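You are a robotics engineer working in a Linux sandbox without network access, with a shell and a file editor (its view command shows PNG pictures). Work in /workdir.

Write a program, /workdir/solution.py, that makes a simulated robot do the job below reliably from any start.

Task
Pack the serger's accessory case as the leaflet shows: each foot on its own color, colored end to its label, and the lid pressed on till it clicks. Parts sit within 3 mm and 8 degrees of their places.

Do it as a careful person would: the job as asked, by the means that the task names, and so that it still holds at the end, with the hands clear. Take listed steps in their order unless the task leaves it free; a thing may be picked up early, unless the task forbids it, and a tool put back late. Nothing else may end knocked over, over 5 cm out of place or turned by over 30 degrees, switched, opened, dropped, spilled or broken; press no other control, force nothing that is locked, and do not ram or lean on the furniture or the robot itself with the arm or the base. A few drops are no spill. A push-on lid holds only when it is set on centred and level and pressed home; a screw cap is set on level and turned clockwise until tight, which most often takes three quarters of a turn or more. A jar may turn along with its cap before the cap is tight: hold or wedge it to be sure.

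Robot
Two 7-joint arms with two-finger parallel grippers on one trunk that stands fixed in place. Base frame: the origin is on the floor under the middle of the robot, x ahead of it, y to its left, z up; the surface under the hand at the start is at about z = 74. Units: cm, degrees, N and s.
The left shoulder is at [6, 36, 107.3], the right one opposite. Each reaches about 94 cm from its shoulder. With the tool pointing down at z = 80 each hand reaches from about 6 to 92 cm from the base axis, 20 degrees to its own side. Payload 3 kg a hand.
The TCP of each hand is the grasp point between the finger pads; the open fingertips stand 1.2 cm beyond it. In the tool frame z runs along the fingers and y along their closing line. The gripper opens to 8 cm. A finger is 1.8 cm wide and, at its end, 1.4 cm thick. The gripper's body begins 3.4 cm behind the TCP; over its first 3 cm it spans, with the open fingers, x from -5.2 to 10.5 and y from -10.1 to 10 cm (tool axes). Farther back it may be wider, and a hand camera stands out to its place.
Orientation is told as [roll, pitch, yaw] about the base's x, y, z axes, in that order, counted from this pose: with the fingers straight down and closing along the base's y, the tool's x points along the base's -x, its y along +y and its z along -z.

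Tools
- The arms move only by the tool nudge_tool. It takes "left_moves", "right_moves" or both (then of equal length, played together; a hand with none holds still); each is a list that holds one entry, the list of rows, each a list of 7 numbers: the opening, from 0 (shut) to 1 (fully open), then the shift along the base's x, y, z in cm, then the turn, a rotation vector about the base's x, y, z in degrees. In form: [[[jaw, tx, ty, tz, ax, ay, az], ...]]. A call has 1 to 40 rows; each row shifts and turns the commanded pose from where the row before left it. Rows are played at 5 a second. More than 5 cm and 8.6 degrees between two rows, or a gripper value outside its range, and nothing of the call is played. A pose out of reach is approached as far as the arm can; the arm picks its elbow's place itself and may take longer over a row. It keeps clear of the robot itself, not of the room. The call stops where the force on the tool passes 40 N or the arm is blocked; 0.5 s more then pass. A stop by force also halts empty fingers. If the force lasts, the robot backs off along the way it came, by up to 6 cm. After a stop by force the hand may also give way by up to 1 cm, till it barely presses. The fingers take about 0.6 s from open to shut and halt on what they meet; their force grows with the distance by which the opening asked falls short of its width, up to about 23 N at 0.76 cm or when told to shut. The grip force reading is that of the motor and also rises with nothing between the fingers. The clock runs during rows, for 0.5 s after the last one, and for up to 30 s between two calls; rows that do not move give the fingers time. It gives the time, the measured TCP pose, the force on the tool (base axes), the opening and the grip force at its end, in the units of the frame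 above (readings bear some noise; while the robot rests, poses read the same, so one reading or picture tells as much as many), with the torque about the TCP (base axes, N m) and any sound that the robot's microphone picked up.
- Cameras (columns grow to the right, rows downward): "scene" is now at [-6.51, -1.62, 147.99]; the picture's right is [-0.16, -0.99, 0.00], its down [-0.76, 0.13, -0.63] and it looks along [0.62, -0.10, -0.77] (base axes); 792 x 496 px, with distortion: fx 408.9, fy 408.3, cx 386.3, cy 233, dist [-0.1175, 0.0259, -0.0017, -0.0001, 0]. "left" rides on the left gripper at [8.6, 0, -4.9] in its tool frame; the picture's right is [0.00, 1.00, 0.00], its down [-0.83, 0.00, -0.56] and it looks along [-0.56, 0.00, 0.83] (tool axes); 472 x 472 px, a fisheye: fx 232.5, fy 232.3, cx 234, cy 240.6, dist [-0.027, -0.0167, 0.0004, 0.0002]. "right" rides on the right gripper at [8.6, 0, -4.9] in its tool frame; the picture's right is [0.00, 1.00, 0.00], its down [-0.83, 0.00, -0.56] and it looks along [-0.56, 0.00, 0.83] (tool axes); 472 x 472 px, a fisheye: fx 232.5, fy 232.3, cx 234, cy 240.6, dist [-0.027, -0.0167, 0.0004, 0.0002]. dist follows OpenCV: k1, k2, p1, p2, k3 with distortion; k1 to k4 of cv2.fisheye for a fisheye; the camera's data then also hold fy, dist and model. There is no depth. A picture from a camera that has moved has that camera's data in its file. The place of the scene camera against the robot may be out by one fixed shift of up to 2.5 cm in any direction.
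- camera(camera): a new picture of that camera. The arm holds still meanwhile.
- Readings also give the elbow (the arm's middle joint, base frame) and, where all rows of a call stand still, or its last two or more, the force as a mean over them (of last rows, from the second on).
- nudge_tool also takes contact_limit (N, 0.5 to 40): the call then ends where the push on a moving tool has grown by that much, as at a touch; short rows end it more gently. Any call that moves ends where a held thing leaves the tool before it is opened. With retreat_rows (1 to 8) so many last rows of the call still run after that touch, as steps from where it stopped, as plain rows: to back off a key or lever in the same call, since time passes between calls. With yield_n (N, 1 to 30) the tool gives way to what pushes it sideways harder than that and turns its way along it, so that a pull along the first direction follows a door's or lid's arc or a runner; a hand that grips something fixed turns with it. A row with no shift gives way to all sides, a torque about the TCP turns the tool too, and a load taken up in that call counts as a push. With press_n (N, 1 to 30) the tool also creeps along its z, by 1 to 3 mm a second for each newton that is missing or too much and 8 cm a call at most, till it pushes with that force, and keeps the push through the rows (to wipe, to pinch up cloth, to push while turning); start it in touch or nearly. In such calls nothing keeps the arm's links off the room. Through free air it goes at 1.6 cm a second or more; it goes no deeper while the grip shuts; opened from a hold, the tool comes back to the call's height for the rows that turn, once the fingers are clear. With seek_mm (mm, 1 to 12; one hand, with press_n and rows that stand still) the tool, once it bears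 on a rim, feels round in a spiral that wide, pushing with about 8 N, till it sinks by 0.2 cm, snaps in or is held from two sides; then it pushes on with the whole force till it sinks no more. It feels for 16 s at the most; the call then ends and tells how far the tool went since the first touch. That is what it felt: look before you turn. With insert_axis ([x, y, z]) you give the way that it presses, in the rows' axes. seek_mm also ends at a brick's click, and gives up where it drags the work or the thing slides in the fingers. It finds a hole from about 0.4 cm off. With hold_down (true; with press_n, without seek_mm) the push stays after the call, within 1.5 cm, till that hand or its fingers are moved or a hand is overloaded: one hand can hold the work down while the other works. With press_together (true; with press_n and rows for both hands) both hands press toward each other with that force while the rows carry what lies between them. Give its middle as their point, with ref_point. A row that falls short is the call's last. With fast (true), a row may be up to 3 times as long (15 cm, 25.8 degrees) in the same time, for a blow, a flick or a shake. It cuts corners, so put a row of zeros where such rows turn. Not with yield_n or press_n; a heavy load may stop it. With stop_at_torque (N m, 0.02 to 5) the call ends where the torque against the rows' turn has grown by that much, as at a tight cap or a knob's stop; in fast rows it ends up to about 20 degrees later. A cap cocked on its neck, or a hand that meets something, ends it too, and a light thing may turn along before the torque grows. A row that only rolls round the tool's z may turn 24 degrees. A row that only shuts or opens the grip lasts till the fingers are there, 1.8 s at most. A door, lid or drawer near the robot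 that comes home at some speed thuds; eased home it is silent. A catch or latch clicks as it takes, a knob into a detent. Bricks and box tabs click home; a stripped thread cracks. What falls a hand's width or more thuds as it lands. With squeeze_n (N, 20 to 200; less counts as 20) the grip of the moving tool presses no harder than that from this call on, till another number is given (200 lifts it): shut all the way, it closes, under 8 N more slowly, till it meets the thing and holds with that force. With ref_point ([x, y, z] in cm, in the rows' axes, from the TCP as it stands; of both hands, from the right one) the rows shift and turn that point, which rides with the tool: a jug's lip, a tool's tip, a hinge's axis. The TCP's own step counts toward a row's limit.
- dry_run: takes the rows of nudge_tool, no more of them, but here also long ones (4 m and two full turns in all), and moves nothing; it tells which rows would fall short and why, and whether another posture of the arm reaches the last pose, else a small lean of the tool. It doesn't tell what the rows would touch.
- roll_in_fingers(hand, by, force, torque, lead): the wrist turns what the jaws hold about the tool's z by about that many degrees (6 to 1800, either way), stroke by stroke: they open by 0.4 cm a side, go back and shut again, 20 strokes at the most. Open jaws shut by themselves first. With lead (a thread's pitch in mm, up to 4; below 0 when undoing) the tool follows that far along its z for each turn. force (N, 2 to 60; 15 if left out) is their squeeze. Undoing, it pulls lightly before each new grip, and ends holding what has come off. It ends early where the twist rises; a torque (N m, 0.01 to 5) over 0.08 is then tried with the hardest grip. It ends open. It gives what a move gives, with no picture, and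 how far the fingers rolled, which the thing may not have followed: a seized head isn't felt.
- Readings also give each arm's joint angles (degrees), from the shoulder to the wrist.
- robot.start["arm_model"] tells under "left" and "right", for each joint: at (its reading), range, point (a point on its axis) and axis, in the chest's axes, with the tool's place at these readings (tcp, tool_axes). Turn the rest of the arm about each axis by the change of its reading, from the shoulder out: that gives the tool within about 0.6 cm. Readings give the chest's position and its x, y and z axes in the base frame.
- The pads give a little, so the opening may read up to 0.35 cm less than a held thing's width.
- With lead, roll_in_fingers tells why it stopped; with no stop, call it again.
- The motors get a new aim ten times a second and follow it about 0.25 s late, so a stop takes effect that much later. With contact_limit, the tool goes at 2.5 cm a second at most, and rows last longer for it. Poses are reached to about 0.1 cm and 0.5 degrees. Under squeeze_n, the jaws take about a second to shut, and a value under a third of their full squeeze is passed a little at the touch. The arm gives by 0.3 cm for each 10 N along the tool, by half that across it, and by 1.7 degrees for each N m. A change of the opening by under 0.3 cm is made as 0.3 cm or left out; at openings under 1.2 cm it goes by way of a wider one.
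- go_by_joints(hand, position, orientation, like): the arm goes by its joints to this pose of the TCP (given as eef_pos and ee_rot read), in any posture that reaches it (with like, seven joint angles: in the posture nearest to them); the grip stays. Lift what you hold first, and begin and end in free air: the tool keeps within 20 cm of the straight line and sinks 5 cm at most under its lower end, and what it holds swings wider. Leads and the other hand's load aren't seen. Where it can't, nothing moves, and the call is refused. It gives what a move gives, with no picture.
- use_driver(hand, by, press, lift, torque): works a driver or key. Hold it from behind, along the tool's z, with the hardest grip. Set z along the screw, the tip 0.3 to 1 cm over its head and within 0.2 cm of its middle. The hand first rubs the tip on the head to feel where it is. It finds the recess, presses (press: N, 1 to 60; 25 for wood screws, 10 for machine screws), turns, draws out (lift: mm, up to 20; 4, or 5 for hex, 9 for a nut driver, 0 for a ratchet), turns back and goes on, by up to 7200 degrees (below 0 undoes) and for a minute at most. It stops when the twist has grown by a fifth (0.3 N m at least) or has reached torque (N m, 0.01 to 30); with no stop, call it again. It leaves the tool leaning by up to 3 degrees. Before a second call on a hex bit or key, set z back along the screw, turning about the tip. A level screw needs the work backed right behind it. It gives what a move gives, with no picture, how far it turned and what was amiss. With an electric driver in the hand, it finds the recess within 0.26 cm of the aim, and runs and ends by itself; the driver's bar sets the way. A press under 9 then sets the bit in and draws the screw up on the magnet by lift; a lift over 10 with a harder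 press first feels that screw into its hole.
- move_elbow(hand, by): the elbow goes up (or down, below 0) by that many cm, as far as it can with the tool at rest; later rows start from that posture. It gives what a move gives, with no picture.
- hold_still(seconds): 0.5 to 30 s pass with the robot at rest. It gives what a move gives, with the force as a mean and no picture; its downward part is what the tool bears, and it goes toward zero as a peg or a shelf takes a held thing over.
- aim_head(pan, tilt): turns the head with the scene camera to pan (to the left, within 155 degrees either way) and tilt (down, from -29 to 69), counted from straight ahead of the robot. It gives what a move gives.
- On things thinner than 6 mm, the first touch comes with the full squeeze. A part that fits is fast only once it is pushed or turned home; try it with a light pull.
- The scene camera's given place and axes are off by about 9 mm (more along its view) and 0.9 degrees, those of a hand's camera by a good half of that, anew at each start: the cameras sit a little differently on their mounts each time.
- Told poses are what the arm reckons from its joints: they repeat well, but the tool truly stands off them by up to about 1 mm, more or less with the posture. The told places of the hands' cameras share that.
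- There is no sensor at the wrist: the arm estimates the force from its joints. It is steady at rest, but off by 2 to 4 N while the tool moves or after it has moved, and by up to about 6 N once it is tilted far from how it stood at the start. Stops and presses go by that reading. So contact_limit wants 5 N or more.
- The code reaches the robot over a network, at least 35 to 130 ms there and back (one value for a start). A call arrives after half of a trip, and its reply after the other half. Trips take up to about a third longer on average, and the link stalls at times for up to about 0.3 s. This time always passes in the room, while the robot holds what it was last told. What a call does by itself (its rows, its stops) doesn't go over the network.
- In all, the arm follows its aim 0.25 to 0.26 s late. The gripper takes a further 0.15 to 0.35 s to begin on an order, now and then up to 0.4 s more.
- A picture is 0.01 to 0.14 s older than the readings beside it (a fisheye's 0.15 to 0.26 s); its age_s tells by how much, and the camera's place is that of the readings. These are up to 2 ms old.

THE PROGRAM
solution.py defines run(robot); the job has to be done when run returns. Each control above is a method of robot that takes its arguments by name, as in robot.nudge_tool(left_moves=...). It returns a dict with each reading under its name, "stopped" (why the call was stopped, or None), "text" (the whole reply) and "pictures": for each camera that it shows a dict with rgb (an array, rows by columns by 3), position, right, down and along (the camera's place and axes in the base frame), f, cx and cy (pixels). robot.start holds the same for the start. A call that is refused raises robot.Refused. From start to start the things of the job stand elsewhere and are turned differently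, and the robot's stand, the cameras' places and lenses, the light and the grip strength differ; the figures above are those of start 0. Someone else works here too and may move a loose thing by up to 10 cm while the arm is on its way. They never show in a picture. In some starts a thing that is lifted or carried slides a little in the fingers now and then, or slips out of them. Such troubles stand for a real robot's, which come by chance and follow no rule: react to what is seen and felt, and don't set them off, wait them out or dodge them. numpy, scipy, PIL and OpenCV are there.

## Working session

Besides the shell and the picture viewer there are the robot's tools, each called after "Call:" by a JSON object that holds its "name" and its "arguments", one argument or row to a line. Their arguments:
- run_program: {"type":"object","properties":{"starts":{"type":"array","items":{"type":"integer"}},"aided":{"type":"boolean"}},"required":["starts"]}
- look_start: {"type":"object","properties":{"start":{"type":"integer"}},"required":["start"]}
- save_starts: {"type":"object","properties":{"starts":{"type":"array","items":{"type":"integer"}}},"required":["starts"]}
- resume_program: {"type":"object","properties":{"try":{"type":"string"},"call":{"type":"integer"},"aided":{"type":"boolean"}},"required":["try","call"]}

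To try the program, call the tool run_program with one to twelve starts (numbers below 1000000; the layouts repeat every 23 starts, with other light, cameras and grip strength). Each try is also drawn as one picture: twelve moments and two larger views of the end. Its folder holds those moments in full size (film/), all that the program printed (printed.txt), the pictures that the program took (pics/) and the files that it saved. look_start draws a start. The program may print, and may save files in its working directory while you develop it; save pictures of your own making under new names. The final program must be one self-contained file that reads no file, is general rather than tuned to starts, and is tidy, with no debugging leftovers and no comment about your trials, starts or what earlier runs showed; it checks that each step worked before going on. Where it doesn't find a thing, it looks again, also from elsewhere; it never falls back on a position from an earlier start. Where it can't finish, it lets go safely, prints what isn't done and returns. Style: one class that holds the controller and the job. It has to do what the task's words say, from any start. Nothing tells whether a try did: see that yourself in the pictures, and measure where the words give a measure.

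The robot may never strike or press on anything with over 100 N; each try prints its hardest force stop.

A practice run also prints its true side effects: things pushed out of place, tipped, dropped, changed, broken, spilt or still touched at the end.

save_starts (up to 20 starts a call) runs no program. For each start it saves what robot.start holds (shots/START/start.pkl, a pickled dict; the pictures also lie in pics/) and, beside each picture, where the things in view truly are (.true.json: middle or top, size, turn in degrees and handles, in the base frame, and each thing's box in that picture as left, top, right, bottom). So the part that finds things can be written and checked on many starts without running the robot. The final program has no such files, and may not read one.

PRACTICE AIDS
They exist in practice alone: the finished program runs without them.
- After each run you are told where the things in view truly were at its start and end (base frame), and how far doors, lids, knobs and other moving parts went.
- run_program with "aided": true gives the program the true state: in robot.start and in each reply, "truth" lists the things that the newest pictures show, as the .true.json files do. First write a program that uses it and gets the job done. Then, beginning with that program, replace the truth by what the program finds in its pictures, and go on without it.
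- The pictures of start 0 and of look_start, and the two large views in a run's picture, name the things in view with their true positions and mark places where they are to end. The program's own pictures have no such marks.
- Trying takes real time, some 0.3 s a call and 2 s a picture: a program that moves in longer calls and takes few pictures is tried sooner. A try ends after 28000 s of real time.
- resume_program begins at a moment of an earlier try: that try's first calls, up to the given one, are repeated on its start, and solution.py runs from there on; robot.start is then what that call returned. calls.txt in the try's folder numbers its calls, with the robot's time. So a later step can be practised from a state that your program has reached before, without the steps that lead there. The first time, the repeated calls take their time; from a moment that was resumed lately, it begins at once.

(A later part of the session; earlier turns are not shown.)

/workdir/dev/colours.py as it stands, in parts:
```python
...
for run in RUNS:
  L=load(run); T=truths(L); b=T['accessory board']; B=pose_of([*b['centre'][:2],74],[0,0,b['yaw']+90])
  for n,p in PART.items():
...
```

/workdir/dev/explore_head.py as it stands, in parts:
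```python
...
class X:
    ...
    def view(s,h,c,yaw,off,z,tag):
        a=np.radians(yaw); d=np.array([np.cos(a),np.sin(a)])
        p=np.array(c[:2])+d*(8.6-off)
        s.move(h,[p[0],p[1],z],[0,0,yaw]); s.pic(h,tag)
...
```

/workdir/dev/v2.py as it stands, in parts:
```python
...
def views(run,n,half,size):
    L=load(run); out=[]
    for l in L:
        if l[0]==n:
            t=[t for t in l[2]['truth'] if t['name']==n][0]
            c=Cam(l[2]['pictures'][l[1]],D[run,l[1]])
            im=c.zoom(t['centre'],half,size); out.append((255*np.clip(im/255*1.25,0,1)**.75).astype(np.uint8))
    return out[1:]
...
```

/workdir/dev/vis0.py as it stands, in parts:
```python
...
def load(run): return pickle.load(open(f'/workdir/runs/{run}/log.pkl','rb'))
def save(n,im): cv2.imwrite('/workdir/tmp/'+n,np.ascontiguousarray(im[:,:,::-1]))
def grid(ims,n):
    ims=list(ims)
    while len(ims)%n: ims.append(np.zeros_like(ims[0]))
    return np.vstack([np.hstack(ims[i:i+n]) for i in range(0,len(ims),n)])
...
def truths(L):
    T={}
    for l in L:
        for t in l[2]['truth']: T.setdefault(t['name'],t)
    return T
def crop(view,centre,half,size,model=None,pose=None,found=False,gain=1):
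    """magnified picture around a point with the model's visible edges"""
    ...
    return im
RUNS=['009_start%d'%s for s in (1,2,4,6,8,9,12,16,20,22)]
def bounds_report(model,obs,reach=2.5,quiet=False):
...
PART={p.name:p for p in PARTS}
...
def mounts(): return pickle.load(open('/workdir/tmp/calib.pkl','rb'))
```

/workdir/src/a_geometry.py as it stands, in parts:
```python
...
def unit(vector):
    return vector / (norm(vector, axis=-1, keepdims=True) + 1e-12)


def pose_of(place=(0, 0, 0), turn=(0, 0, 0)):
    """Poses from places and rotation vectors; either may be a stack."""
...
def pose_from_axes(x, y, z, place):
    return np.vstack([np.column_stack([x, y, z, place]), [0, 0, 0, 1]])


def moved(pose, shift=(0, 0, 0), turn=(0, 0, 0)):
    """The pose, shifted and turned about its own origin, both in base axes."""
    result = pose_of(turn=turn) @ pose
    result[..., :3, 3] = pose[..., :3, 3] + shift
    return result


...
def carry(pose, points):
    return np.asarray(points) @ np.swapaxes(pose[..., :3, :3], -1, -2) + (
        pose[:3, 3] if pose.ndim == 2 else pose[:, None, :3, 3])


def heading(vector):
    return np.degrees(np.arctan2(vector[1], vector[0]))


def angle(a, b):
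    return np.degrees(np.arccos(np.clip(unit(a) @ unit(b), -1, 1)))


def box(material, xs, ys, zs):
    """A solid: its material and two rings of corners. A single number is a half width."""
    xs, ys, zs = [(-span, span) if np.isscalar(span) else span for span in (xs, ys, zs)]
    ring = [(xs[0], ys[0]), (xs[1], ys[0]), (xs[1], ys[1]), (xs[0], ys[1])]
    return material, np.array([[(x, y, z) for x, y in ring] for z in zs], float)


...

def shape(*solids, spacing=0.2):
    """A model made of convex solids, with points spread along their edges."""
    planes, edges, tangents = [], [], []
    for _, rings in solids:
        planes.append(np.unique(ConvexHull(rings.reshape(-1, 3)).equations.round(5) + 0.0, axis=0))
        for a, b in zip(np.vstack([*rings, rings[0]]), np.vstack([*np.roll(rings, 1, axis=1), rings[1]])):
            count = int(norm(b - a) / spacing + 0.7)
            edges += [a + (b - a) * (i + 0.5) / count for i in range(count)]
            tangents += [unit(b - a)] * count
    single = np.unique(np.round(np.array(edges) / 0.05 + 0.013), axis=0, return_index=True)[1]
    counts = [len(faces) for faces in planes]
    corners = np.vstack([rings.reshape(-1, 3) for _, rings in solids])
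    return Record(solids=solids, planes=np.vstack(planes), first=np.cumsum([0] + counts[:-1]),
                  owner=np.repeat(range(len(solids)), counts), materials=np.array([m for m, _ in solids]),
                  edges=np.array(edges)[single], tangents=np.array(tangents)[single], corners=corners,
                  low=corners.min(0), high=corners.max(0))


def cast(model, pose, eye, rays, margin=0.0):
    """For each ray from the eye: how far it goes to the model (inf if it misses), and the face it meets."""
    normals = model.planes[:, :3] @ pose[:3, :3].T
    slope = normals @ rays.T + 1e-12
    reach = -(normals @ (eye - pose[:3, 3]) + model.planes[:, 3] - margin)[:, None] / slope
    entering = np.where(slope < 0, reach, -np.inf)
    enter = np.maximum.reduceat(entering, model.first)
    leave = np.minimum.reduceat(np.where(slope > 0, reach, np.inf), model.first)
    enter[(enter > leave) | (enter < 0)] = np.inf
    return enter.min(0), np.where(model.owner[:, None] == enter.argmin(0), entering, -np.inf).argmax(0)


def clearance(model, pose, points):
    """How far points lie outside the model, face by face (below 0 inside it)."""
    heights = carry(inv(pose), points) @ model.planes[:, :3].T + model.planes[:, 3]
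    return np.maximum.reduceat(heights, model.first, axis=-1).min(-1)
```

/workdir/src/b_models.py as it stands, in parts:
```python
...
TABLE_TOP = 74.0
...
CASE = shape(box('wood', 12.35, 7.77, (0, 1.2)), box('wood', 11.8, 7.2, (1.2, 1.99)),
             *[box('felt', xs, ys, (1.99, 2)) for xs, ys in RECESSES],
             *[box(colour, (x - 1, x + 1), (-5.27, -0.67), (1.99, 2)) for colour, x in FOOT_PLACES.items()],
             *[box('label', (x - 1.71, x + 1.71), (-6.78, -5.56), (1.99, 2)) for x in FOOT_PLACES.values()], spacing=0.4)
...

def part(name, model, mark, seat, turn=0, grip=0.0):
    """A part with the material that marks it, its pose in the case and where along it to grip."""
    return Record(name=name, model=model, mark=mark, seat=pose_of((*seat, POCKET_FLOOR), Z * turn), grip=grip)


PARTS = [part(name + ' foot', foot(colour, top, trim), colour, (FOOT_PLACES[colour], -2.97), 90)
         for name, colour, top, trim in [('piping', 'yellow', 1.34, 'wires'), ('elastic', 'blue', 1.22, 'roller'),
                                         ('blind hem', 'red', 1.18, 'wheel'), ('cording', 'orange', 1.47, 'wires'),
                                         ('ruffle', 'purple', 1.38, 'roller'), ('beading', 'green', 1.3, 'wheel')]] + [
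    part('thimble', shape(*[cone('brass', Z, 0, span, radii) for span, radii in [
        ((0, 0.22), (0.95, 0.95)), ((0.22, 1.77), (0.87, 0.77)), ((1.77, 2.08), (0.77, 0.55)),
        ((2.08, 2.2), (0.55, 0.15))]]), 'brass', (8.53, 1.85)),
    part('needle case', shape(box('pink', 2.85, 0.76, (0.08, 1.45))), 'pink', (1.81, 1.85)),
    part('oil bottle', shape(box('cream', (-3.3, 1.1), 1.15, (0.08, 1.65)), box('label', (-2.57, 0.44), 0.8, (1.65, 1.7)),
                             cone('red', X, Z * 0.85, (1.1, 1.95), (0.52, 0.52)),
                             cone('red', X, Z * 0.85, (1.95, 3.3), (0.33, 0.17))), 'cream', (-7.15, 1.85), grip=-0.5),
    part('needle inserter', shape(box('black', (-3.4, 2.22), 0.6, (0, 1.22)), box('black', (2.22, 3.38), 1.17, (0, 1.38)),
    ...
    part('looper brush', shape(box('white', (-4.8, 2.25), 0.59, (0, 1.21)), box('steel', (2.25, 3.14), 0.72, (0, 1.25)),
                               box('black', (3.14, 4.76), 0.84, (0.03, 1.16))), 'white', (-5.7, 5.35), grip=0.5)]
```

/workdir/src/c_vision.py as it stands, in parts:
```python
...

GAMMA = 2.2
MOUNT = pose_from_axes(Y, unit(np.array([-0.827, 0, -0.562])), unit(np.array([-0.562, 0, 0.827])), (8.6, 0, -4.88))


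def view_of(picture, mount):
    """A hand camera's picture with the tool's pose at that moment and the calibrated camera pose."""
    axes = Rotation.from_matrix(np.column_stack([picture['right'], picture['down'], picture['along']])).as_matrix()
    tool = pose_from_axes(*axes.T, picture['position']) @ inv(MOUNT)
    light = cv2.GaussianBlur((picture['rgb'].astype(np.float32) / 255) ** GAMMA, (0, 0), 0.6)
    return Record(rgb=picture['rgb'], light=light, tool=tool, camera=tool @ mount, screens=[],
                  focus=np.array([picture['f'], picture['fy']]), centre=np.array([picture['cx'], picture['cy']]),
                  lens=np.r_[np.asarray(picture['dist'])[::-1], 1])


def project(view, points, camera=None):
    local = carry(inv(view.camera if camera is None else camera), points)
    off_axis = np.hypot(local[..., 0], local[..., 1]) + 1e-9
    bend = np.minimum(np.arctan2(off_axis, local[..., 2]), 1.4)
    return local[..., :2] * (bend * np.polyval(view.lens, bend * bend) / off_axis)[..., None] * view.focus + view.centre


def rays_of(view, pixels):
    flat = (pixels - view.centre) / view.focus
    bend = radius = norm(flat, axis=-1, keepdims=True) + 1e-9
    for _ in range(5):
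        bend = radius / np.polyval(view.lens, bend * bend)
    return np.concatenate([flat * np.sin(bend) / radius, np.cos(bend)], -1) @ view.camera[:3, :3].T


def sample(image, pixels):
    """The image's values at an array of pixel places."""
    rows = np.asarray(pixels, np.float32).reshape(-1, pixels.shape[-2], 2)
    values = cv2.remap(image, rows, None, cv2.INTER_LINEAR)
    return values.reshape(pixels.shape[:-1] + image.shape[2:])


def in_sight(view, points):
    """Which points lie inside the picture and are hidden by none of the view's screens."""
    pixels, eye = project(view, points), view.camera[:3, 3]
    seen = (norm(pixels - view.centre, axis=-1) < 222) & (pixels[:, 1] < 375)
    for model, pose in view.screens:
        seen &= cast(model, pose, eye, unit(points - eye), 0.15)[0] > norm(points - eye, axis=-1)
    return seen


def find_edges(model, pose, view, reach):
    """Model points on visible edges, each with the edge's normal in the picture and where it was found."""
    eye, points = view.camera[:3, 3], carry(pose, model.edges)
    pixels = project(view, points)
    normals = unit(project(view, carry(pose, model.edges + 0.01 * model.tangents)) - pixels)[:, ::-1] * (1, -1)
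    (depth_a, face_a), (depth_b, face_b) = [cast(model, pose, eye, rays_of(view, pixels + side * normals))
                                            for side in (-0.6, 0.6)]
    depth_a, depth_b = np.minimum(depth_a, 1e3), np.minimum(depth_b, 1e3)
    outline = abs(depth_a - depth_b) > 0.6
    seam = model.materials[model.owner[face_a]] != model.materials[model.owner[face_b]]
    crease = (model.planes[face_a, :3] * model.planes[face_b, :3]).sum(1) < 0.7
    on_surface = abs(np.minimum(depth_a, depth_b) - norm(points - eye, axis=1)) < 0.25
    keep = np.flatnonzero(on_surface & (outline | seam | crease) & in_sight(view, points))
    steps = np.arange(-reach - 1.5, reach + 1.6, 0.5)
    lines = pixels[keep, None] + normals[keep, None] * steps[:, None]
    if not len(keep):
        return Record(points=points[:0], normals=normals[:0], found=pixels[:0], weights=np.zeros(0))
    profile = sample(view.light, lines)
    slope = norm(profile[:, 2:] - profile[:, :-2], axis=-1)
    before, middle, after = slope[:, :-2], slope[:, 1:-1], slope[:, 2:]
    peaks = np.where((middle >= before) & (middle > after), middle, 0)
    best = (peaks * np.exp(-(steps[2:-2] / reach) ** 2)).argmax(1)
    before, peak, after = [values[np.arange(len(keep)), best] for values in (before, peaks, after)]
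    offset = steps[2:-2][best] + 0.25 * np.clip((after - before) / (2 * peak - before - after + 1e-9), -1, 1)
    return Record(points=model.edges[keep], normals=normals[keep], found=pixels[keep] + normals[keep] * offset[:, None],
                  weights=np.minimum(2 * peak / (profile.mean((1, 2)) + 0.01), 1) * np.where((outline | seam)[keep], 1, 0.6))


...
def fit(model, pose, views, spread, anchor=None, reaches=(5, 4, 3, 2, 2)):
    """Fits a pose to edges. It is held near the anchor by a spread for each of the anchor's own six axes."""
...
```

```bash
cd /workdir; python3 - <<'E'
s=open('src/a_geometry.py').read()
i=s.index('def shape('); j=s.index('def cast(')
s=s[:i]+'''def shape(*solids, spacing=0.2):
    """A model made of convex solids, with points spread along their edges and over their faces."""
    planes, edges, tangents, skin = [], [], [], []
    for index, (_, rings) in enumerate(solids):
        hull = ConvexHull(rings.reshape(-1, 3))
        planes.append(np.unique(hull.equations.round(5) + 0.0, axis=0))
        for a, b in zip(np.vstack([*rings, rings[0]]), np.vstack([*np.roll(rings, 1, axis=1), rings[1]])):
            count = int(norm(b - a) / spacing + 0.7)
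            edges += [a + (b - a) * (i + 0.5) / count for i in range(count)]
            tangents += [unit(b - a)] * count
        for (a, b, c), plane in zip(hull.points[hull.simplices], hull.equations):
            area = norm(np.cross(b - a, c - a)) / 2
            count = int(area / (1.6 * spacing) ** 2) + 1
            shares = (np.outer(np.arange(count), (0.7549, 0.5698)) + 1 / 3) % 1
            shares = np.where(shares.sum(1, keepdims=True) > 1, 1 - shares, shares)
            skin += [(*point, *plane[:3] * area / count, index) for point in a + shares @ [b - a, c - a]]
    single = np.unique(np.round(np.array(edges) / 0.05 + 0.013), axis=0, return_index=True)[1]
    counts = [len(faces) for faces in planes]
    corners, skin = np.vstack([rings.reshape(-1, 3) for _, rings in solids]), np.array(skin)
    model = Record(solids=solids, planes=np.vstack(planes), first=np.cumsum([0] + counts[:-1]),
                   owner=np.repeat(range(len(solids)), counts), materials=np.array([m for m, _ in solids]),
                   edges=np.array(edges)[single], tangents=np.array(tangents)[single], corners=corners,
                   low=corners.min(0), high=corners.max(0), exposure={})
    skin = skin[clearance(model, np.eye(4), skin[:, :3] + 0.005 * unit(skin[:, 3:6])) > 0]
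    model.skin, model.facets, model.paint = skin[:, :3], skin[:, 3:6], model.materials[skin[:, 6].astype(int)]
    return model


'''+s[j:]
s=s.replace('''    """For each ray from the eye: how far it goes to the model (inf if it misses), and the face it meets."""''','''    """For each ray from its eye: how far it goes to the model (inf if it misses), and the face it meets."""''')
s=s.replace("def cast(model, pose, eye, rays, margin=0.0):","def cast(model, pose, eyes, rays):")
s=s.replace("reach = -(normals @ (eye - pose[:3, 3]) + model.planes[:, 3] - margin)[:, None] / slope","reach = -(normals @ np.atleast_2d(eyes - pose[:3, 3]).T + model.planes[:, 3:]) / slope")
s+='''
def exposed(model, direction):
    """Which of the model's face points can be seen from a direction in its own axes."""
    if direction not in model.exposure:
        way = unit(np.array(direction, float))
        model.exposure[direction] = cast(model, np.eye(4), model.skin + 200 * way, -way[None])[0] > 199.8
    return model.exposure[direction]


def ground_under(supports, points):
    """The height of the table, or of the highest support, under each point."""
    heights = np.full(points.shape[:-1], TABLE_TOP)
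    for model, pose in supports:
        over = (abs(carry(inv(pose), points)[..., :2]) < model.high[:2]).all(-1)
        heights[over] = np.maximum(heights[over], pose[2, 3] + model.high[2])
    return heights


def settled(model, poses, supports):
    """The poses, raised or lowered till the model touches what is under it."""
    points = carry(poses, model.edges[::3])
    gaps = (points[..., 2] - ground_under(supports, points)).min(-1)
    return moved(poses, np.multiply.outer(max(model.low[2], 0) - gaps, Z))

'''
open('src/a_geometry.py','w').write(s)

s=open('src/c_vision.py').read()
i=s.index('def view_of'); j=s.index('def project')
s=s[:i]+'''# Per material: its hue as log(red / green) and log(blue / green), the spread along and across that hue,
# and its log brightness with that one's spread.
SHADES = {'table': (0.15, -0.23, 0.06, 0.02, 4.45, 0.55), 'mat': (-0.29, -0.08, 0.05, 0.05, 3.7, 0.55),
          'wood': (0.23, -0.34, 0.07, 0.025, 4.6, 0.5), 'felt': (0.05, 0.0, 0.05, 0.05, 3.6, 0.4),
          'white': (0.0, -0.01, 0.04, 0.04, 4.6, 0.4), 'steel': (0.0, -0.03, 0.09, 0.08, 4.3, 0.5),
          'black': (0.01, 0.0, 0.07, 0.07, 2.8, 0.45), 'cream': (0.1, -0.42, 0.08, 0.03, 4.4, 0.5),
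          'brass': (0.25, -1.05, 0.25, 0.12, 4.1, 0.6), 'pink': (0.52, 0.22, 0.06, 0.04, 4.5, 0.5),
          'red': (1.0, -0.06, 0.28, 0.09, 4.2, 0.7), 'orange': (0.65, -0.7, 0.25, 0.13, 4.4, 0.7),
          'yellow': (0.28, -1.2, 0.35, 0.08, 4.4, 0.6), 'green': (-0.65, -0.6, 0.24, 0.09, 3.7, 0.7),
          'blue': (-0.35, 0.6, 0.2, 0.09, 3.9, 0.7), 'purple': (0.34, 0.66, 0.22, 0.06, 3.7, 0.7)}
USUAL_TINT = np.array([0.07, -0.12])


def view_of(picture, mount, tint):
    """A hand camera's picture, with the tool's pose at that moment and the calibrated camera pose."""
    axes = Rotation.from_matrix(np.column_stack([picture['right'], picture['down'], picture['along']])).as_matrix()
    tool = pose_from_axes(*axes.T, picture['position']) @ inv(MOUNT)
    rgb = np.asarray(picture['rgb'], np.float32)
    logs = np.log(cv2.GaussianBlur(rgb, (0, 0), 0.8) + 3)
    centre = np.array([picture['cx'], picture['cy']])
    rows, columns = np.indices(rgb.shape[:2])
    return Record(light=cv2.GaussianBlur((rgb / 255) ** 2.2, (0, 0), 0.6), brightness=logs.max(-1),
                  hue=logs[..., ::2] - logs[..., 1:2] - np.float32(tint), likelihoods={},
                  usable=((np.hypot(columns - centre[0], rows - centre[1]) < 222) & (rows < 375)).astype(np.uint8),
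                  tool=tool, camera=tool @ mount, focus=np.array([picture['f'], picture['fy']]), centre=centre,
                  lens=np.r_[np.asarray(picture['dist'])[::-1], 1])


'''+s[j:]
s=s.replace("GAMMA = 2.2\n","")
i=s.index('def in_sight'); j=s.index('def find_edges')
s=s[:i]+'''def screened(view, things):
    """The view without the pixels that show these models at these poses."""
    covered = np.zeros_like(view.usable)
    for model, pose in things:
        for _, rings in model.solids:
            corners = carry(pose, rings.reshape(-1, 3))
            outline = project(view, (corners[:, None] + corners).reshape(-1, 3) / 2)
            if (carry(inv(view.camera), corners)[:, 2] > 0).any():
                cv2.fillConvexPoly(covered, cv2.convexHull(outline.round().astype(np.int32)), 1)
    return Record(**{**vars(view), 'usable': view.usable & ~cv2.dilate(covered, np.ones((7, 7), np.uint8))})


def likelihood(view, material):
    if material not in view.likelihoods:
        *hue, along, across, brightness, spread = SHADES[material]
        way = unit(np.array(hue))
        offsets = (view.hue - np.float32(hue)) @ np.float32([way, (-way[1], way[0])]).T
        variances = np.float32([along, across]) ** 2 + np.exp(-2 * view.brightness)[..., None]
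        distance = (offsets ** 2 / variances).sum(-1) + ((view.brightness - brightness) / spread) ** 2
        view.likelihoods[material] = (1 + distance / 8) ** -5.5 / np.sqrt(variances.prod(-1))
    return view.likelihoods[material]


def evidence(view, material):
    """Per pixel, from -1 to 1: whether it shows this material rather than the table, the mat or the case."""
    own = likelihood(view, material)
    other = 0.3 + sum(likelihood(view, name) for name in ('table', 'mat', 'wood') if name != material)
    verdict = (own - other) / (own + other)
    return (0.4 * verdict + 0.2 if material == 'steel' else verdict) * view.usable


def support(model, poses, view, maps):
    """For a stack of poses: the area (square cm) by which the picture speaks for each, and the area in sight."""
    eyes = carry(inv(poses), view.camera[None, :3, 3])
    sight = (eyes - model.skin).astype(np.float32)
    distances = norm(sight, axis=-1)
    areas = np.maximum((sight * model.facets).sum(-1), 0) * (distances.mean() / distances) ** 2 / distances
    ways, which = np.unique(np.round(unit(eyes[:, 0]) * 3), axis=0, return_inverse=True)
    areas *= np.array([exposed(model, tuple(way)) for way in ways])[which.ravel()]
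    pixels = project(view, carry(poses, model.skin))
    total = sum((sample(maps[name], pixels[:, model.paint == name]) * areas[:, model.paint == name]).sum(1)
                for name in maps)
    return total, (sample(view.usable, pixels) * areas).sum(1)


def evidence_maps(model, view):
    return {name: evidence(view, name) for name in set(model.paint)}


def agreement(model, pose, views):
    """From -1 to 1: how well the views show the model at this pose. What is out of sight counts for nothing."""
    total, area = np.sum([support(model, pose[None], view, evidence_maps(model, view)) for view in views], (0, 2))
    return total / (area + 1)


def climb(worth, spread, rounds=7, count=160):
    """The step of the highest worth, by drawing ever closer around the best draws."""
    random, step, spread = np.random.default_rng(0), np.zeros(len(spread)), np.array(spread, float)
    for _ in range(rounds):
        draws = np.vstack([step, step + random.normal(size=(count, len(step))) * spread])
        best = draws[np.argsort(-worth(draws))[:count // 8]]
        step, spread = best.mean(0), 0.7 * best.std(0) + 0.3 * spread
    return step


def patches(view, material, height):
    """Middles of the patches of a material, taken to lie at this height, with their areas; largest first."""
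    mask = cv2.morphologyEx((evidence(view, material) > 0.2).astype(np.uint8), cv2.MORPH_OPEN, np.ones((2, 2)))
    _, _, stats, middles = cv2.connectedComponentsWithStats(mask)
    rays, eye = rays_of(view, middles[1:]), view.camera[:3, 3]
    depths = (height - eye[2]) / np.minimum(rays[:, 2], -1e-3)
    areas = stats[1:, 4] * (depths / view.focus[0]) ** 2
    return [(eye + rays[i] * depths[i], areas[i]) for i in np.argsort(-areas) if rays[i, 2] < -0.4]


def search(thing, place, views, supports, may_tilt=True):
    """The pose that best explains a patch of the thing's mark near a place, and what speaks for that pose."""
    model, maps = thing.model, [evidence_maps(thing.model, view) for view in views]

    def worth(poses):
        return np.mean([support(model, poses, view, known)[0] for view, known in zip(views, maps)], 0)

    def varied(start, steps):
        poses = moved(start, np.c_[steps[:, :2], 0 * steps[:, 0]], steps[:, 2:])
        return settled(model, moved(poses, start[:3, :3] @ mark - poses[:, :3, :3] @ mark), supports)

    mark, results = model.skin[model.paint == thing.mark].mean(0), []
    for roll, doubt in thing.rests:
        starts = pose_of(turn=np.outer(np.arange(0, 360, 15), Z)) @ pose_of(turn=X * roll)
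        starts = settled(model, moved(starts, place - starts[:, :3, :3] @ mark), supports)
        sight = place - views[0].camera[:3, 3]
        starts = settled(model, moved(starts, np.outer(carry(starts, mark[None])[:, 0, 2] - place[2], sight / sight[2])),
                         supports)
        first = worth(starts)
        rival = np.argmax(np.where(starts[:, :3, 0] @ starts[first.argmax(), :3, 0] < 0.5, first, -np.inf))
        for start in starts[[first.argmax(), rival]]:
            def tilt_worth(steps):
                return worth(varied(start, steps)) - 0.015 * norm(steps[:, 2:4], axis=1)
            step = climb(tilt_worth, (0.5, 0.5, 12 * may_tilt, 12 * may_tilt, 12))[None]
            results.append((tilt_worth(step)[0] - doubt, varied(start, step)[0]))
    return max(results, key=lambda result: result[0])


'''+s[j:]
s=s.replace("in_sight(view, points))","(sample(view.usable, pixels) > 0))")
open('src/c_vision.py','w').write(s)
s=open('src/b_models.py').read()
s=s.replace("'label'","'white'")
s=s.replace("def part(name, model, mark, seat, turn=0, grip=0.0):","def part(name, model, mark, seat, turn=0, grip=0.0, rolls=(90, -90, 180)):")
s=s.replace("Z * turn), grip=grip)","Z * turn), grip=grip,\n                  rests=[(0, 0.0)] + [(roll, 0.3) for roll in rolls])")
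s=s.replace("'brass', (8.53, 1.85))","'brass', (8.53, 1.85), rolls=(90,))").replace("'pink', (1.81, 1.85))","'pink', (1.81, 1.85), rolls=())").replace("grip=0.5)]","grip=0.5, rolls=(90,))]")
s=s.replace("(-3.3, 1.1), 1.15","(-3.28, 1.08), 1.15").replace("(1.1, 1.95), (0.52, 0.52)","(1.08, 1.98), (0.56, 0.56)").replace("(1.95, 3.3), (0.33","(1.98, 3.35), (0.33")
s+='''FINGER = shape(box('black', 0.9, (0, 1.4), (-0.5, 1.22)),
               ('steel', np.array([box('', 1.1, (2.0, 3.3), (-2.2, -2.2))[1][0], box('', 0.9, (0.3, 1.4), (-0.5, -0.5))[1][0]])),
               box('steel', 1.1, (1.6, 3.3), (-3.4, -2.2)), spacing=0.4)


def fingers(tool, opening):
    return [(FINGER, tool @ pose_of(turn=Z * turn) @ pose_of(Y * opening / 2)) for turn in (0, 180)]

'''
open('src/b_models.py','w').write(s)
E
cat >> dev/vis0.py <<'E'
def mkview(r,h,mount,tint=USUAL_TINT):
    v=view_of(r['pictures'][h],mount,tint); v.rgb=r['pictures'][h]['rgb']; v.opening=r[h+'_grip_width']; return v
def tint_of(views,case):
    pts=carry(case,CASE.skin[(CASE.paint=='wood')&(CASE.skin[:,2]>1.9)])
    return np.median(np.vstack([sample(v.hue,project(v,pts))[sample(v.usable,project(v,pts))>0] for v in views]),0)-(0.22,-0.33)
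E
cat > tmp/v.py <<'E'
t0=__import__('time').time()
exec(open('/workdir/dev/vis0.py').read())
print(time.time()-t0,[len(p.model.skin) for p in PARTS],len(CASE.skin))
C=mounts()
for run in RUNS:
  L=load(run)
  for h in ('left','right'):
    m,c=C[run,h][:2]; V=[mkview(r,h,m) for tag,hh,r in L if hh==h and tag=='case']
    C[run,h]=(m,c,USUAL_TINT+tint_of(V,c))
pickle.dump(C,open('tmp/calib.pkl','wb'))
col={'mat':(0,90,80),'table':(120,100,70),'yellow':(255,230,0),'blue':(40,80,255),'red':(255,0,0),'orange':(255,130,0),'purple':(170,0,255),'green':(0,255,0),'pink':(255,120,200),'cream':(0,255,255),'black':(0,0,0),'white':(255,255,255),'wood':(150,80,30)}
ims=[]
for run,k in (('009_start12',2),('009_start4',3),('009_start20',2),('009_start6',1),('009_start22',5),('009_start9',0)):
    l=[l for l in load(run) if l[0]=='survey'][k]; m,c,t=C[run,l[1]]; v=mkview(l[2],l[1],m,t); v=screened(v,fingers(v.tool,8))
    E=np.array([evidence(v,m) for m in col]); im=np.array(list(col.values()),np.uint8)[E.argmax(0)]; im[E.max(0)<0.2]=128
    ims+=[v.rgb,im]
save('a.png',grid(ims,4))
E
python3 tmp/v.py
```

```text
0.4839317798614502 [370, 358, 375, 378, 366, 383, 222, 372, 509, 439, 520] 2433
```

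View /workdir/tmp/a.png

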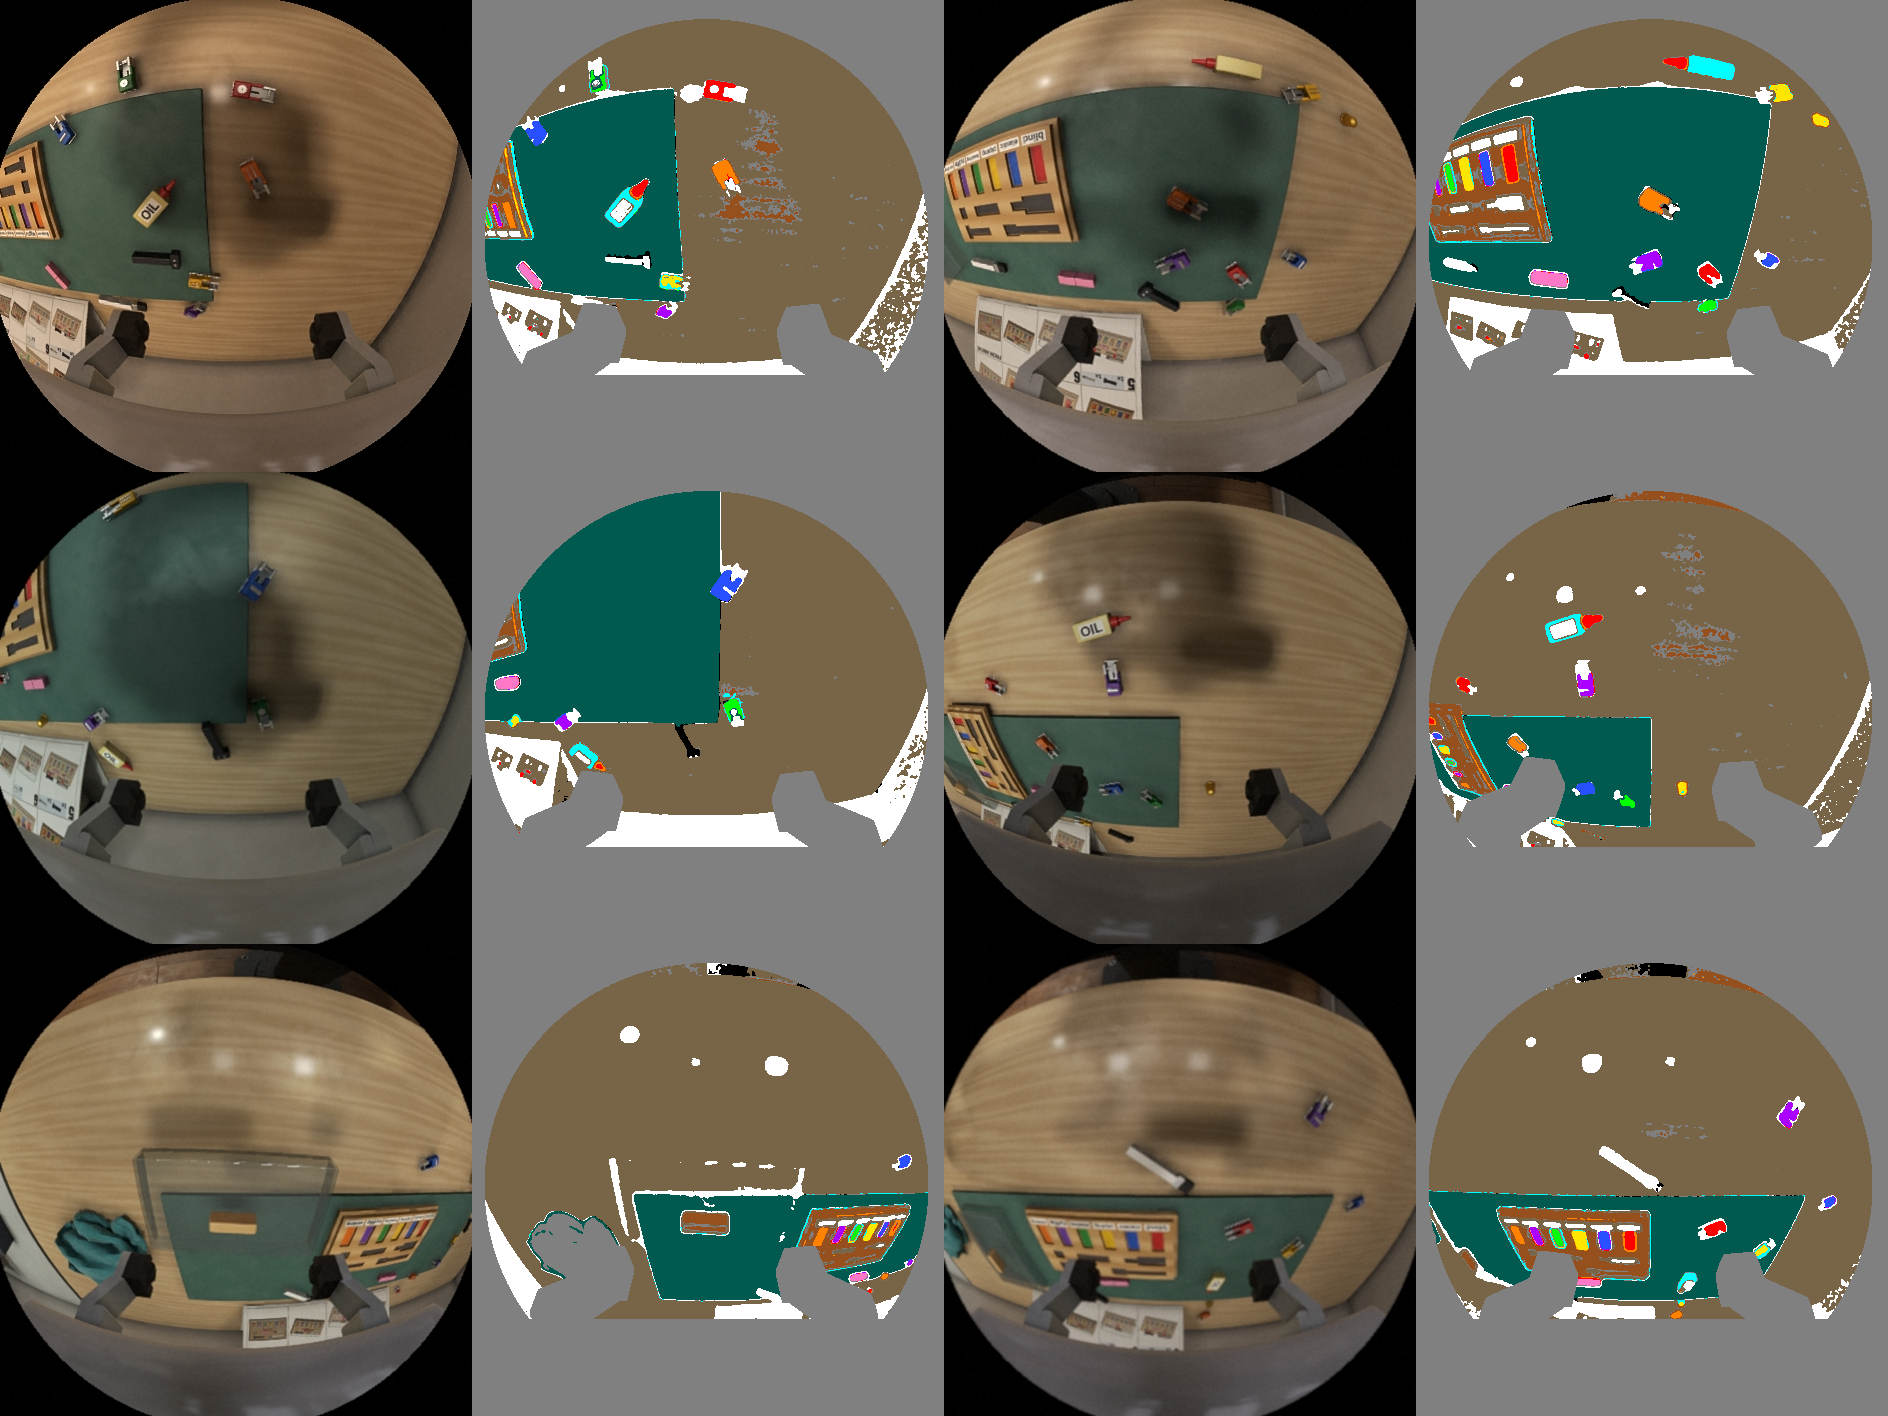

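```bash
cd /workdir; python3 - <<'E'
s=open('src/c_vision.py').read()
s=s.replace("""    other = 0.3 + sum(likelihood(view, name) for name in ('table', 'mat', 'wood') if name != material)
""","""    rivals = {'table', 'mat', 'wood'} | ({'black', 'white'} if material in ('black', 'white') else set())
    other = 0.3 + sum(likelihood(view, name) for name in rivals - {material})
""")
open('src/c_vision.py','w').write(s)
E
cat > dev/t_search.py <<'E'
exec(open('/workdir/dev/vis0.py').read())
C=mounts(); ims=[]
for run in RUNS[int(sys.argv[1])::2]:
  L=load(run); T=truths(L); b=T['accessory board']; B=pose_of([*b['centre'][:2],74],[0,0,b['yaw']+90])
  for n,p in PART.items():
    V=[mkview(r,h,C[run,h][0],C[run,h][2]) for tag,h,r in L if tag==n]; V=[screened(v,fingers(v.tool,8)) for v in V]
    t=time.time(); c=np.array(T[n]['centre'])
    pl=[q for q,a in patches(V[0],p.mark,75.5) if norm(q[:2]-c[:2])<4 and a>.3]
    if not pl: print(run,n,'NO PATCH'); continue
    w,P0=search(p,pl[0],V,[(MAT,B)]); t1=time.time()-t
    P=fit(p.model,P0,V,[.3,.3,.3,8,8,8]); 
    mid=(p.model.low+p.model.high)/2; e=carry(P,mid)-c; e0=carry(P0,mid)-c
    dy=(heading(P[:3,0])-T[n]['yaw']-(90 if 'foot' in n else 0)+180)%360-180
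    if n=='needle case': dy=(dy+90)%180-90
    if n=='thimble': dy=0
    bad=norm(e)>.35 or abs(angle(P[:3,2],Z)-T[n]['tilt'])>4 or abs(dy)>4
    print('BAD' if bad else 'ok ',run[9:],n,'d%.0f w%.1f ag%.2f'%(norm(V[0].camera[:3,3]-c),w,agreement(p.model,P,V)),e0.round(1),e.round(2),'tilt',T[n]['tilt'],round(angle(P0[:3,2],Z)),round(angle(P[:3,2],Z),1),'dyaw %.1f t%.1f'%(dy,t1))
    if bad: ims+=[crop(v,c,(30+4*p.model.high[0]**1.5)*15/norm(v.camera[:3,3]-c),236,p.model,P,gain=1.4) for v in V]
if ims: save('a%s.png'%sys.argv[1],grid(ims,8))
E
export OMP_NUM_THREADS=1 OPENBLAS_NUM_THREADS=1; python3 dev/t_search.py 0 > tmp/o0.txt & python3 dev/t_search.py 1 > tmp/o1.txt; wait; cat tmp/o0.txt tmp/o1.txt | grep -v "^ok"; cat tmp/o0.txt tmp/o1.txt | grep "^ok" | grep -v "tilt 0"; grep "^ok" tmp/o0.txt | head -14
```

```text
BAD 1 piping foot d19 w2.5 ag0.20 [0.  0.1 0.3] [ 0.03 -0.06 -0.01] tilt 90 87 83.7 dyaw 159.9 t1.1
BAD 8 blind hem foot d16 w4.9 ag0.55 [0.  0.1 0.2] [-0.02  0.13  0.19] tilt 21 19 25.2 dyaw 3.8 t1.0
BAD 8 ruffle foot d16 w5.6 ag0.65 [-0.2  0.1  0.1] [-0.1   0.06  0.04] tilt 90 87 87.3 dyaw 167.2 t1.0
BAD 8 thimble d14 w3.6 ag0.77 [ 0.1 -0.   0. ] [0.04 0.03 0.09] tilt 0 1 4.9 dyaw 0.0 t0.4
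BAD 12 looper brush d23 w8.6 ag0.53 [-0.3  0.1  0.4] [ 0.16  0.02 -0.02] tilt 0 7 4.2 dyaw -0.5 t0.7
BAD 20 elastic foot d16 w4.8 ag0.57 [-0.1  0.   0.2] [-0.11  0.03  0.21] tilt 21 7 17.5 dyaw 4.7 t1.0
BAD 20 thimble d18 w3.7 ag0.76 [-0.1  0.1  0. ] [-0.02  0.03  0.04] tilt 0 1 5.1 dyaw 0.0 t0.4
BAD 2 elastic foot d17 w4.6 ag0.50 [ 0.  -0.2  0.2] [-0.07 -0.2   0.31] tilt 0 7 1.0 dyaw -1.0 t1.1
BAD 2 ruffle foot d17 w5.3 ag0.58 [-0.1 -0.2  0.1] [-0.15 -0.22  0.26] tilt 0 3 3.5 dyaw -2.0 t1.2
BAD 2 oil bottle d17 w8.1 ag0.54 [-0.2 -0.1  0.2] [-0.18 -0.16  0.11] tilt 0 2 7.0 dyaw 1.6 t1.5
BAD 6 needle inserter d25 w0.3 ag-0.05 [-0.1  0.1  0.5] [-0.03  0.12  0.04] tilt 0 172 179.0 dyaw -0.4 t1.2
BAD 9 thimble d22 w2.8 ag0.46 [-0.4  0.1  0.3] [-0.69 -0.11  0.63] tilt 96 2 11.7 dyaw 0.0 t0.4
BAD 9 needle inserter d17 w6.8 ag0.59 [ 0.1 -0.1 -0.1] [-0.02 -0.13 -0.07] tilt 0 177 179.2 dyaw -0.0 t1.2
BAD 16 ruffle foot d17 w5.5 ag0.60 [0.  0.1 0.1] [ 0.09  0.05 -0.04] tilt 0 2 4.4 dyaw -1.6 t1.0
BAD 16 oil bottle d17 w7.1 ag0.57 [0.  0.2 0.2] [0.05 0.17 0.11] tilt 30 30 34.4 dyaw -0.8 t1.4
BAD 22 cording foot d17 w3.9 ag0.41 [ 0.  -0.1  0.2] [ 0.05 -0.12  0.03] tilt 0 8 11.4 dyaw -1.0 t1.1
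ok  1 elastic foot d16 w4.3 ag0.49 [ 0.2 -0.   0.1] [0.07 0.02 0.22] tilt 15 12 11.2 dyaw -1.0 t1.1
ok  1 ruffle foot d15 w5.7 ag0.59 [-0.   0.   0.3] [0.   0.01 0.15] tilt 18 5 18.1 dyaw -2.9 t1.1
ok  4 piping foot d16 w3.9 ag0.47 [0.1 0.1 0.2] [ 0.11 -0.04  0.1 ] tilt 22 20 22.5 dyaw -2.5 t1.1
ok  4 beading foot d22 w2.9 ag0.53 [0.3 0.  0.1] [ 0.16 -0.04  0.24] tilt 15 16 14.4 dyaw -1.2 t1.1
ok  4 oil bottle d16 w8.5 ag0.66 [ 0.  -0.1  0.1] [ 0.02 -0.    0.04] tilt 90 94 92.3 dyaw -0.5 t1.5
ok  8 beading foot d16 w4.5 ag0.50 [0.1 0.1 0.3] [0.07 0.05 0.2 ] tilt 15 10 15.3 dyaw 3.2 t1.1
ok  8 oil bottle d16 w6.9 ag0.56 [-0.   0.1  0.1] [0.04 0.03 0.01] tilt 18 13 18.0 dyaw 0.8 t1.5
ok  8 needle inserter d16 w6.6 ag0.52 [0.  0.1 0. ] [0.06 0.04 0.06] tilt 13 9 12.9 dyaw 0.5 t1.3
ok  12 ruffle foot d22 w3.2 ag0.43 [ 0.4  0.  -0.1] [0.15 0.1  0.13] tilt 14 10 12.6 dyaw 0.2 t1.0
ok  20 needle inserter d16 w7.7 ag0.66 [-0.1  0.1  0. ] [-0.05  0.02  0.03] tilt 9 9 9.7 dyaw 0.1 t1.2
ok  2 needle inserter d21 w7.5 ag0.57 [-0.2 -0.2  0.2] [ 0.   -0.24  0.22] tilt 27 26 29.2 dyaw -0.7 t1.2
ok  16 piping foot d21 w2.9 ag0.31 [-0.   0.   0.1] [0.06 0.16 0.15] tilt 18 15 19.7 dyaw -0.2 t1.0
ok  16 blind hem foot d21 w3.5 ag0.46 [0.3 0.1 0.2] [0.1  0.18 0.26] tilt 15 10 14.1 dyaw 1.4 t1.1
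ok  22 beading foot d15 w4.0 ag0.43 [ 0.  -0.1  0.3] [ 0.02 -0.14  0.23] tilt 15 7 13.9 dyaw 2.1 t1.1
ok  22 needle inserter d15 w7.6 ag0.68 [-0.  -0.1  0.1] [ 0.07 -0.1  -0.01] tilt 9 9 10.1 dyaw 0.2 t1.2
ok  1 elastic foot d16 w4.3 ag0.49 [ 0.2 -0.   0.1] [0.07 0.02 0.22] tilt 15 12 11.2 dyaw -1.0 t1.1
ok  1 blind hem foot d15 w4.7 ag0.49 [ 0.2 -0.1  0.1] [ 0.11 -0.07  0.18] tilt 0 4 3.4 dyaw -0.6 t1.1
ok  1 cording foot d14 w4.5 ag0.51 [ 0.1 -0.1  0.1] [ 0.06 -0.07  0.1 ] tilt 0 2 1.5 dyaw -0.3 t1.2
ok  1 ruffle foot d15 w5.7 ag0.59 [-0.   0.   0.3] [0.   0.01 0.15] tilt 18 5 18.1 dyaw -2.9 t1.1
ok  1 beading foot d14 w5.3 ag0.56 [ 0.1 -0.   0.1] [ 0.13 -0.05  0.08] tilt 0 2 2.3 dyaw 1.8 t1.2
ok  1 thimble d14 w3.6 ag0.78 [ 0.1 -0.1  0. ] [ 0.1  -0.12 -0.  ] tilt 0 0 3.2 dyaw 0.0 t0.4
ok  1 needle case d15 w10.5 ag0.91 [ 0.  -0.1  0.2] [ 0.06 -0.1   0.03] tilt 0 2 0.3 dyaw 0.3 t0.3
ok  1 oil bottle d14 w10.0 ag0.72 [ 0.1 -0.   0.1] [ 0.07 -0.07  0.09] tilt 0 0 1.0 dyaw 0.1 t1.5
ok  1 needle inserter d17 w5.8 ag0.44 [ 0.1 -0.   0. ] [ 0.08 -0.06  0.08] tilt 0 0 2.3 dyaw 0.3 t1.2
ok  1 looper brush d16 w11.6 ag0.70 [-0.  -0.3  0.1] [ 0.06 -0.21 -0.05] tilt 0 3 1.3 dyaw 0.3 t0.8
ok  4 piping foot d16 w3.9 ag0.47 [0.1 0.1 0.2] [ 0.11 -0.04  0.1 ] tilt 22 20 22.5 dyaw -2.5 t1.1
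ok  4 elastic foot d16 w5.8 ag0.60 [ 0.1 -0.   0.1] [0.06 0.   0.14] tilt 0 1 1.5 dyaw -1.0 t1.1
ok  4 blind hem foot d17 w4.9 ag0.57 [ 0.  -0.   0.3] [ 0.01 -0.    0.25] tilt 0 8 1.8 dyaw -1.2 t1.1
ok  4 cording foot d15 w4.5 ag0.45 [0.2 0.  0.1] [ 0.09 -0.01  0.08] tilt 0 2 1.8 dyaw 0.4 t1.1
```

```bash
cd /workdir; cat > tmp/v.py <<'E'
exec(open('/workdir/dev/vis0.py').read())
C=mounts(); ims=[]
for run,n in [('009_start%d'%s,'needle inserter') for s in (6,1,12,16,4)]+[('009_start9','thimble'),('009_start22','cording foot'),('009_start1','piping foot')]:
  L=load(run); T=truths(L); p=PART[n]
  for tag,h,r in L:
    if tag==n:
      v=mkview(r,h,C[run,h][0],C[run,h][2]); c=np.array(T[n]['centre']); half=50*15/norm(v.camera[:3,3]-c)
      ims.append(crop(v,c,half,236,gain=1.4))
      px=project(v,c[None]); print(run,sample(v.hue,px),sample(v.brightness,px))
      v.rgb=np.repeat((evidence(v,p.mark)[...,None]*127+128).astype(np.uint8),3,2); ims.append(crop(v,c,half,236))
save('a.png',grid(ims,8))
E
python3 tmp/v.py
```

```text
009_start6 [[ 0.099 -0.061]] [2.92]
009_start6 [[ 0.14  -0.266]] [2.912]
009_start1 [[-0.083 -0.056]] [2.114]
009_start1 [[0.045 0.045]] [3.302]
009_start12 [[0.005 0.06 ]] [3.509]
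009_start12 [[0.065 0.02 ]] [3.111]
009_start16 [[0.03  0.084]] [3.347]
009_start16 [[0.017 0.07 ]] [3.633]
009_start4 [[0.006 0.116]] [2.625]
009_start4 [[-0.095 -0.05 ]] [2.358]
009_start9 [[ 0.342 -1.48 ]] [3.748]
009_start9 [[ 0.327 -0.986]] [4.46]
009_start22 [[ 0.587 -0.597]] [3.865]
009_start22 [[ 0.278 -0.048]] [3.694]
009_start1 [[-0.006 -0.009]] [3.724]
009_start1 [[ 0.071 -0.091]] [4.391]
```

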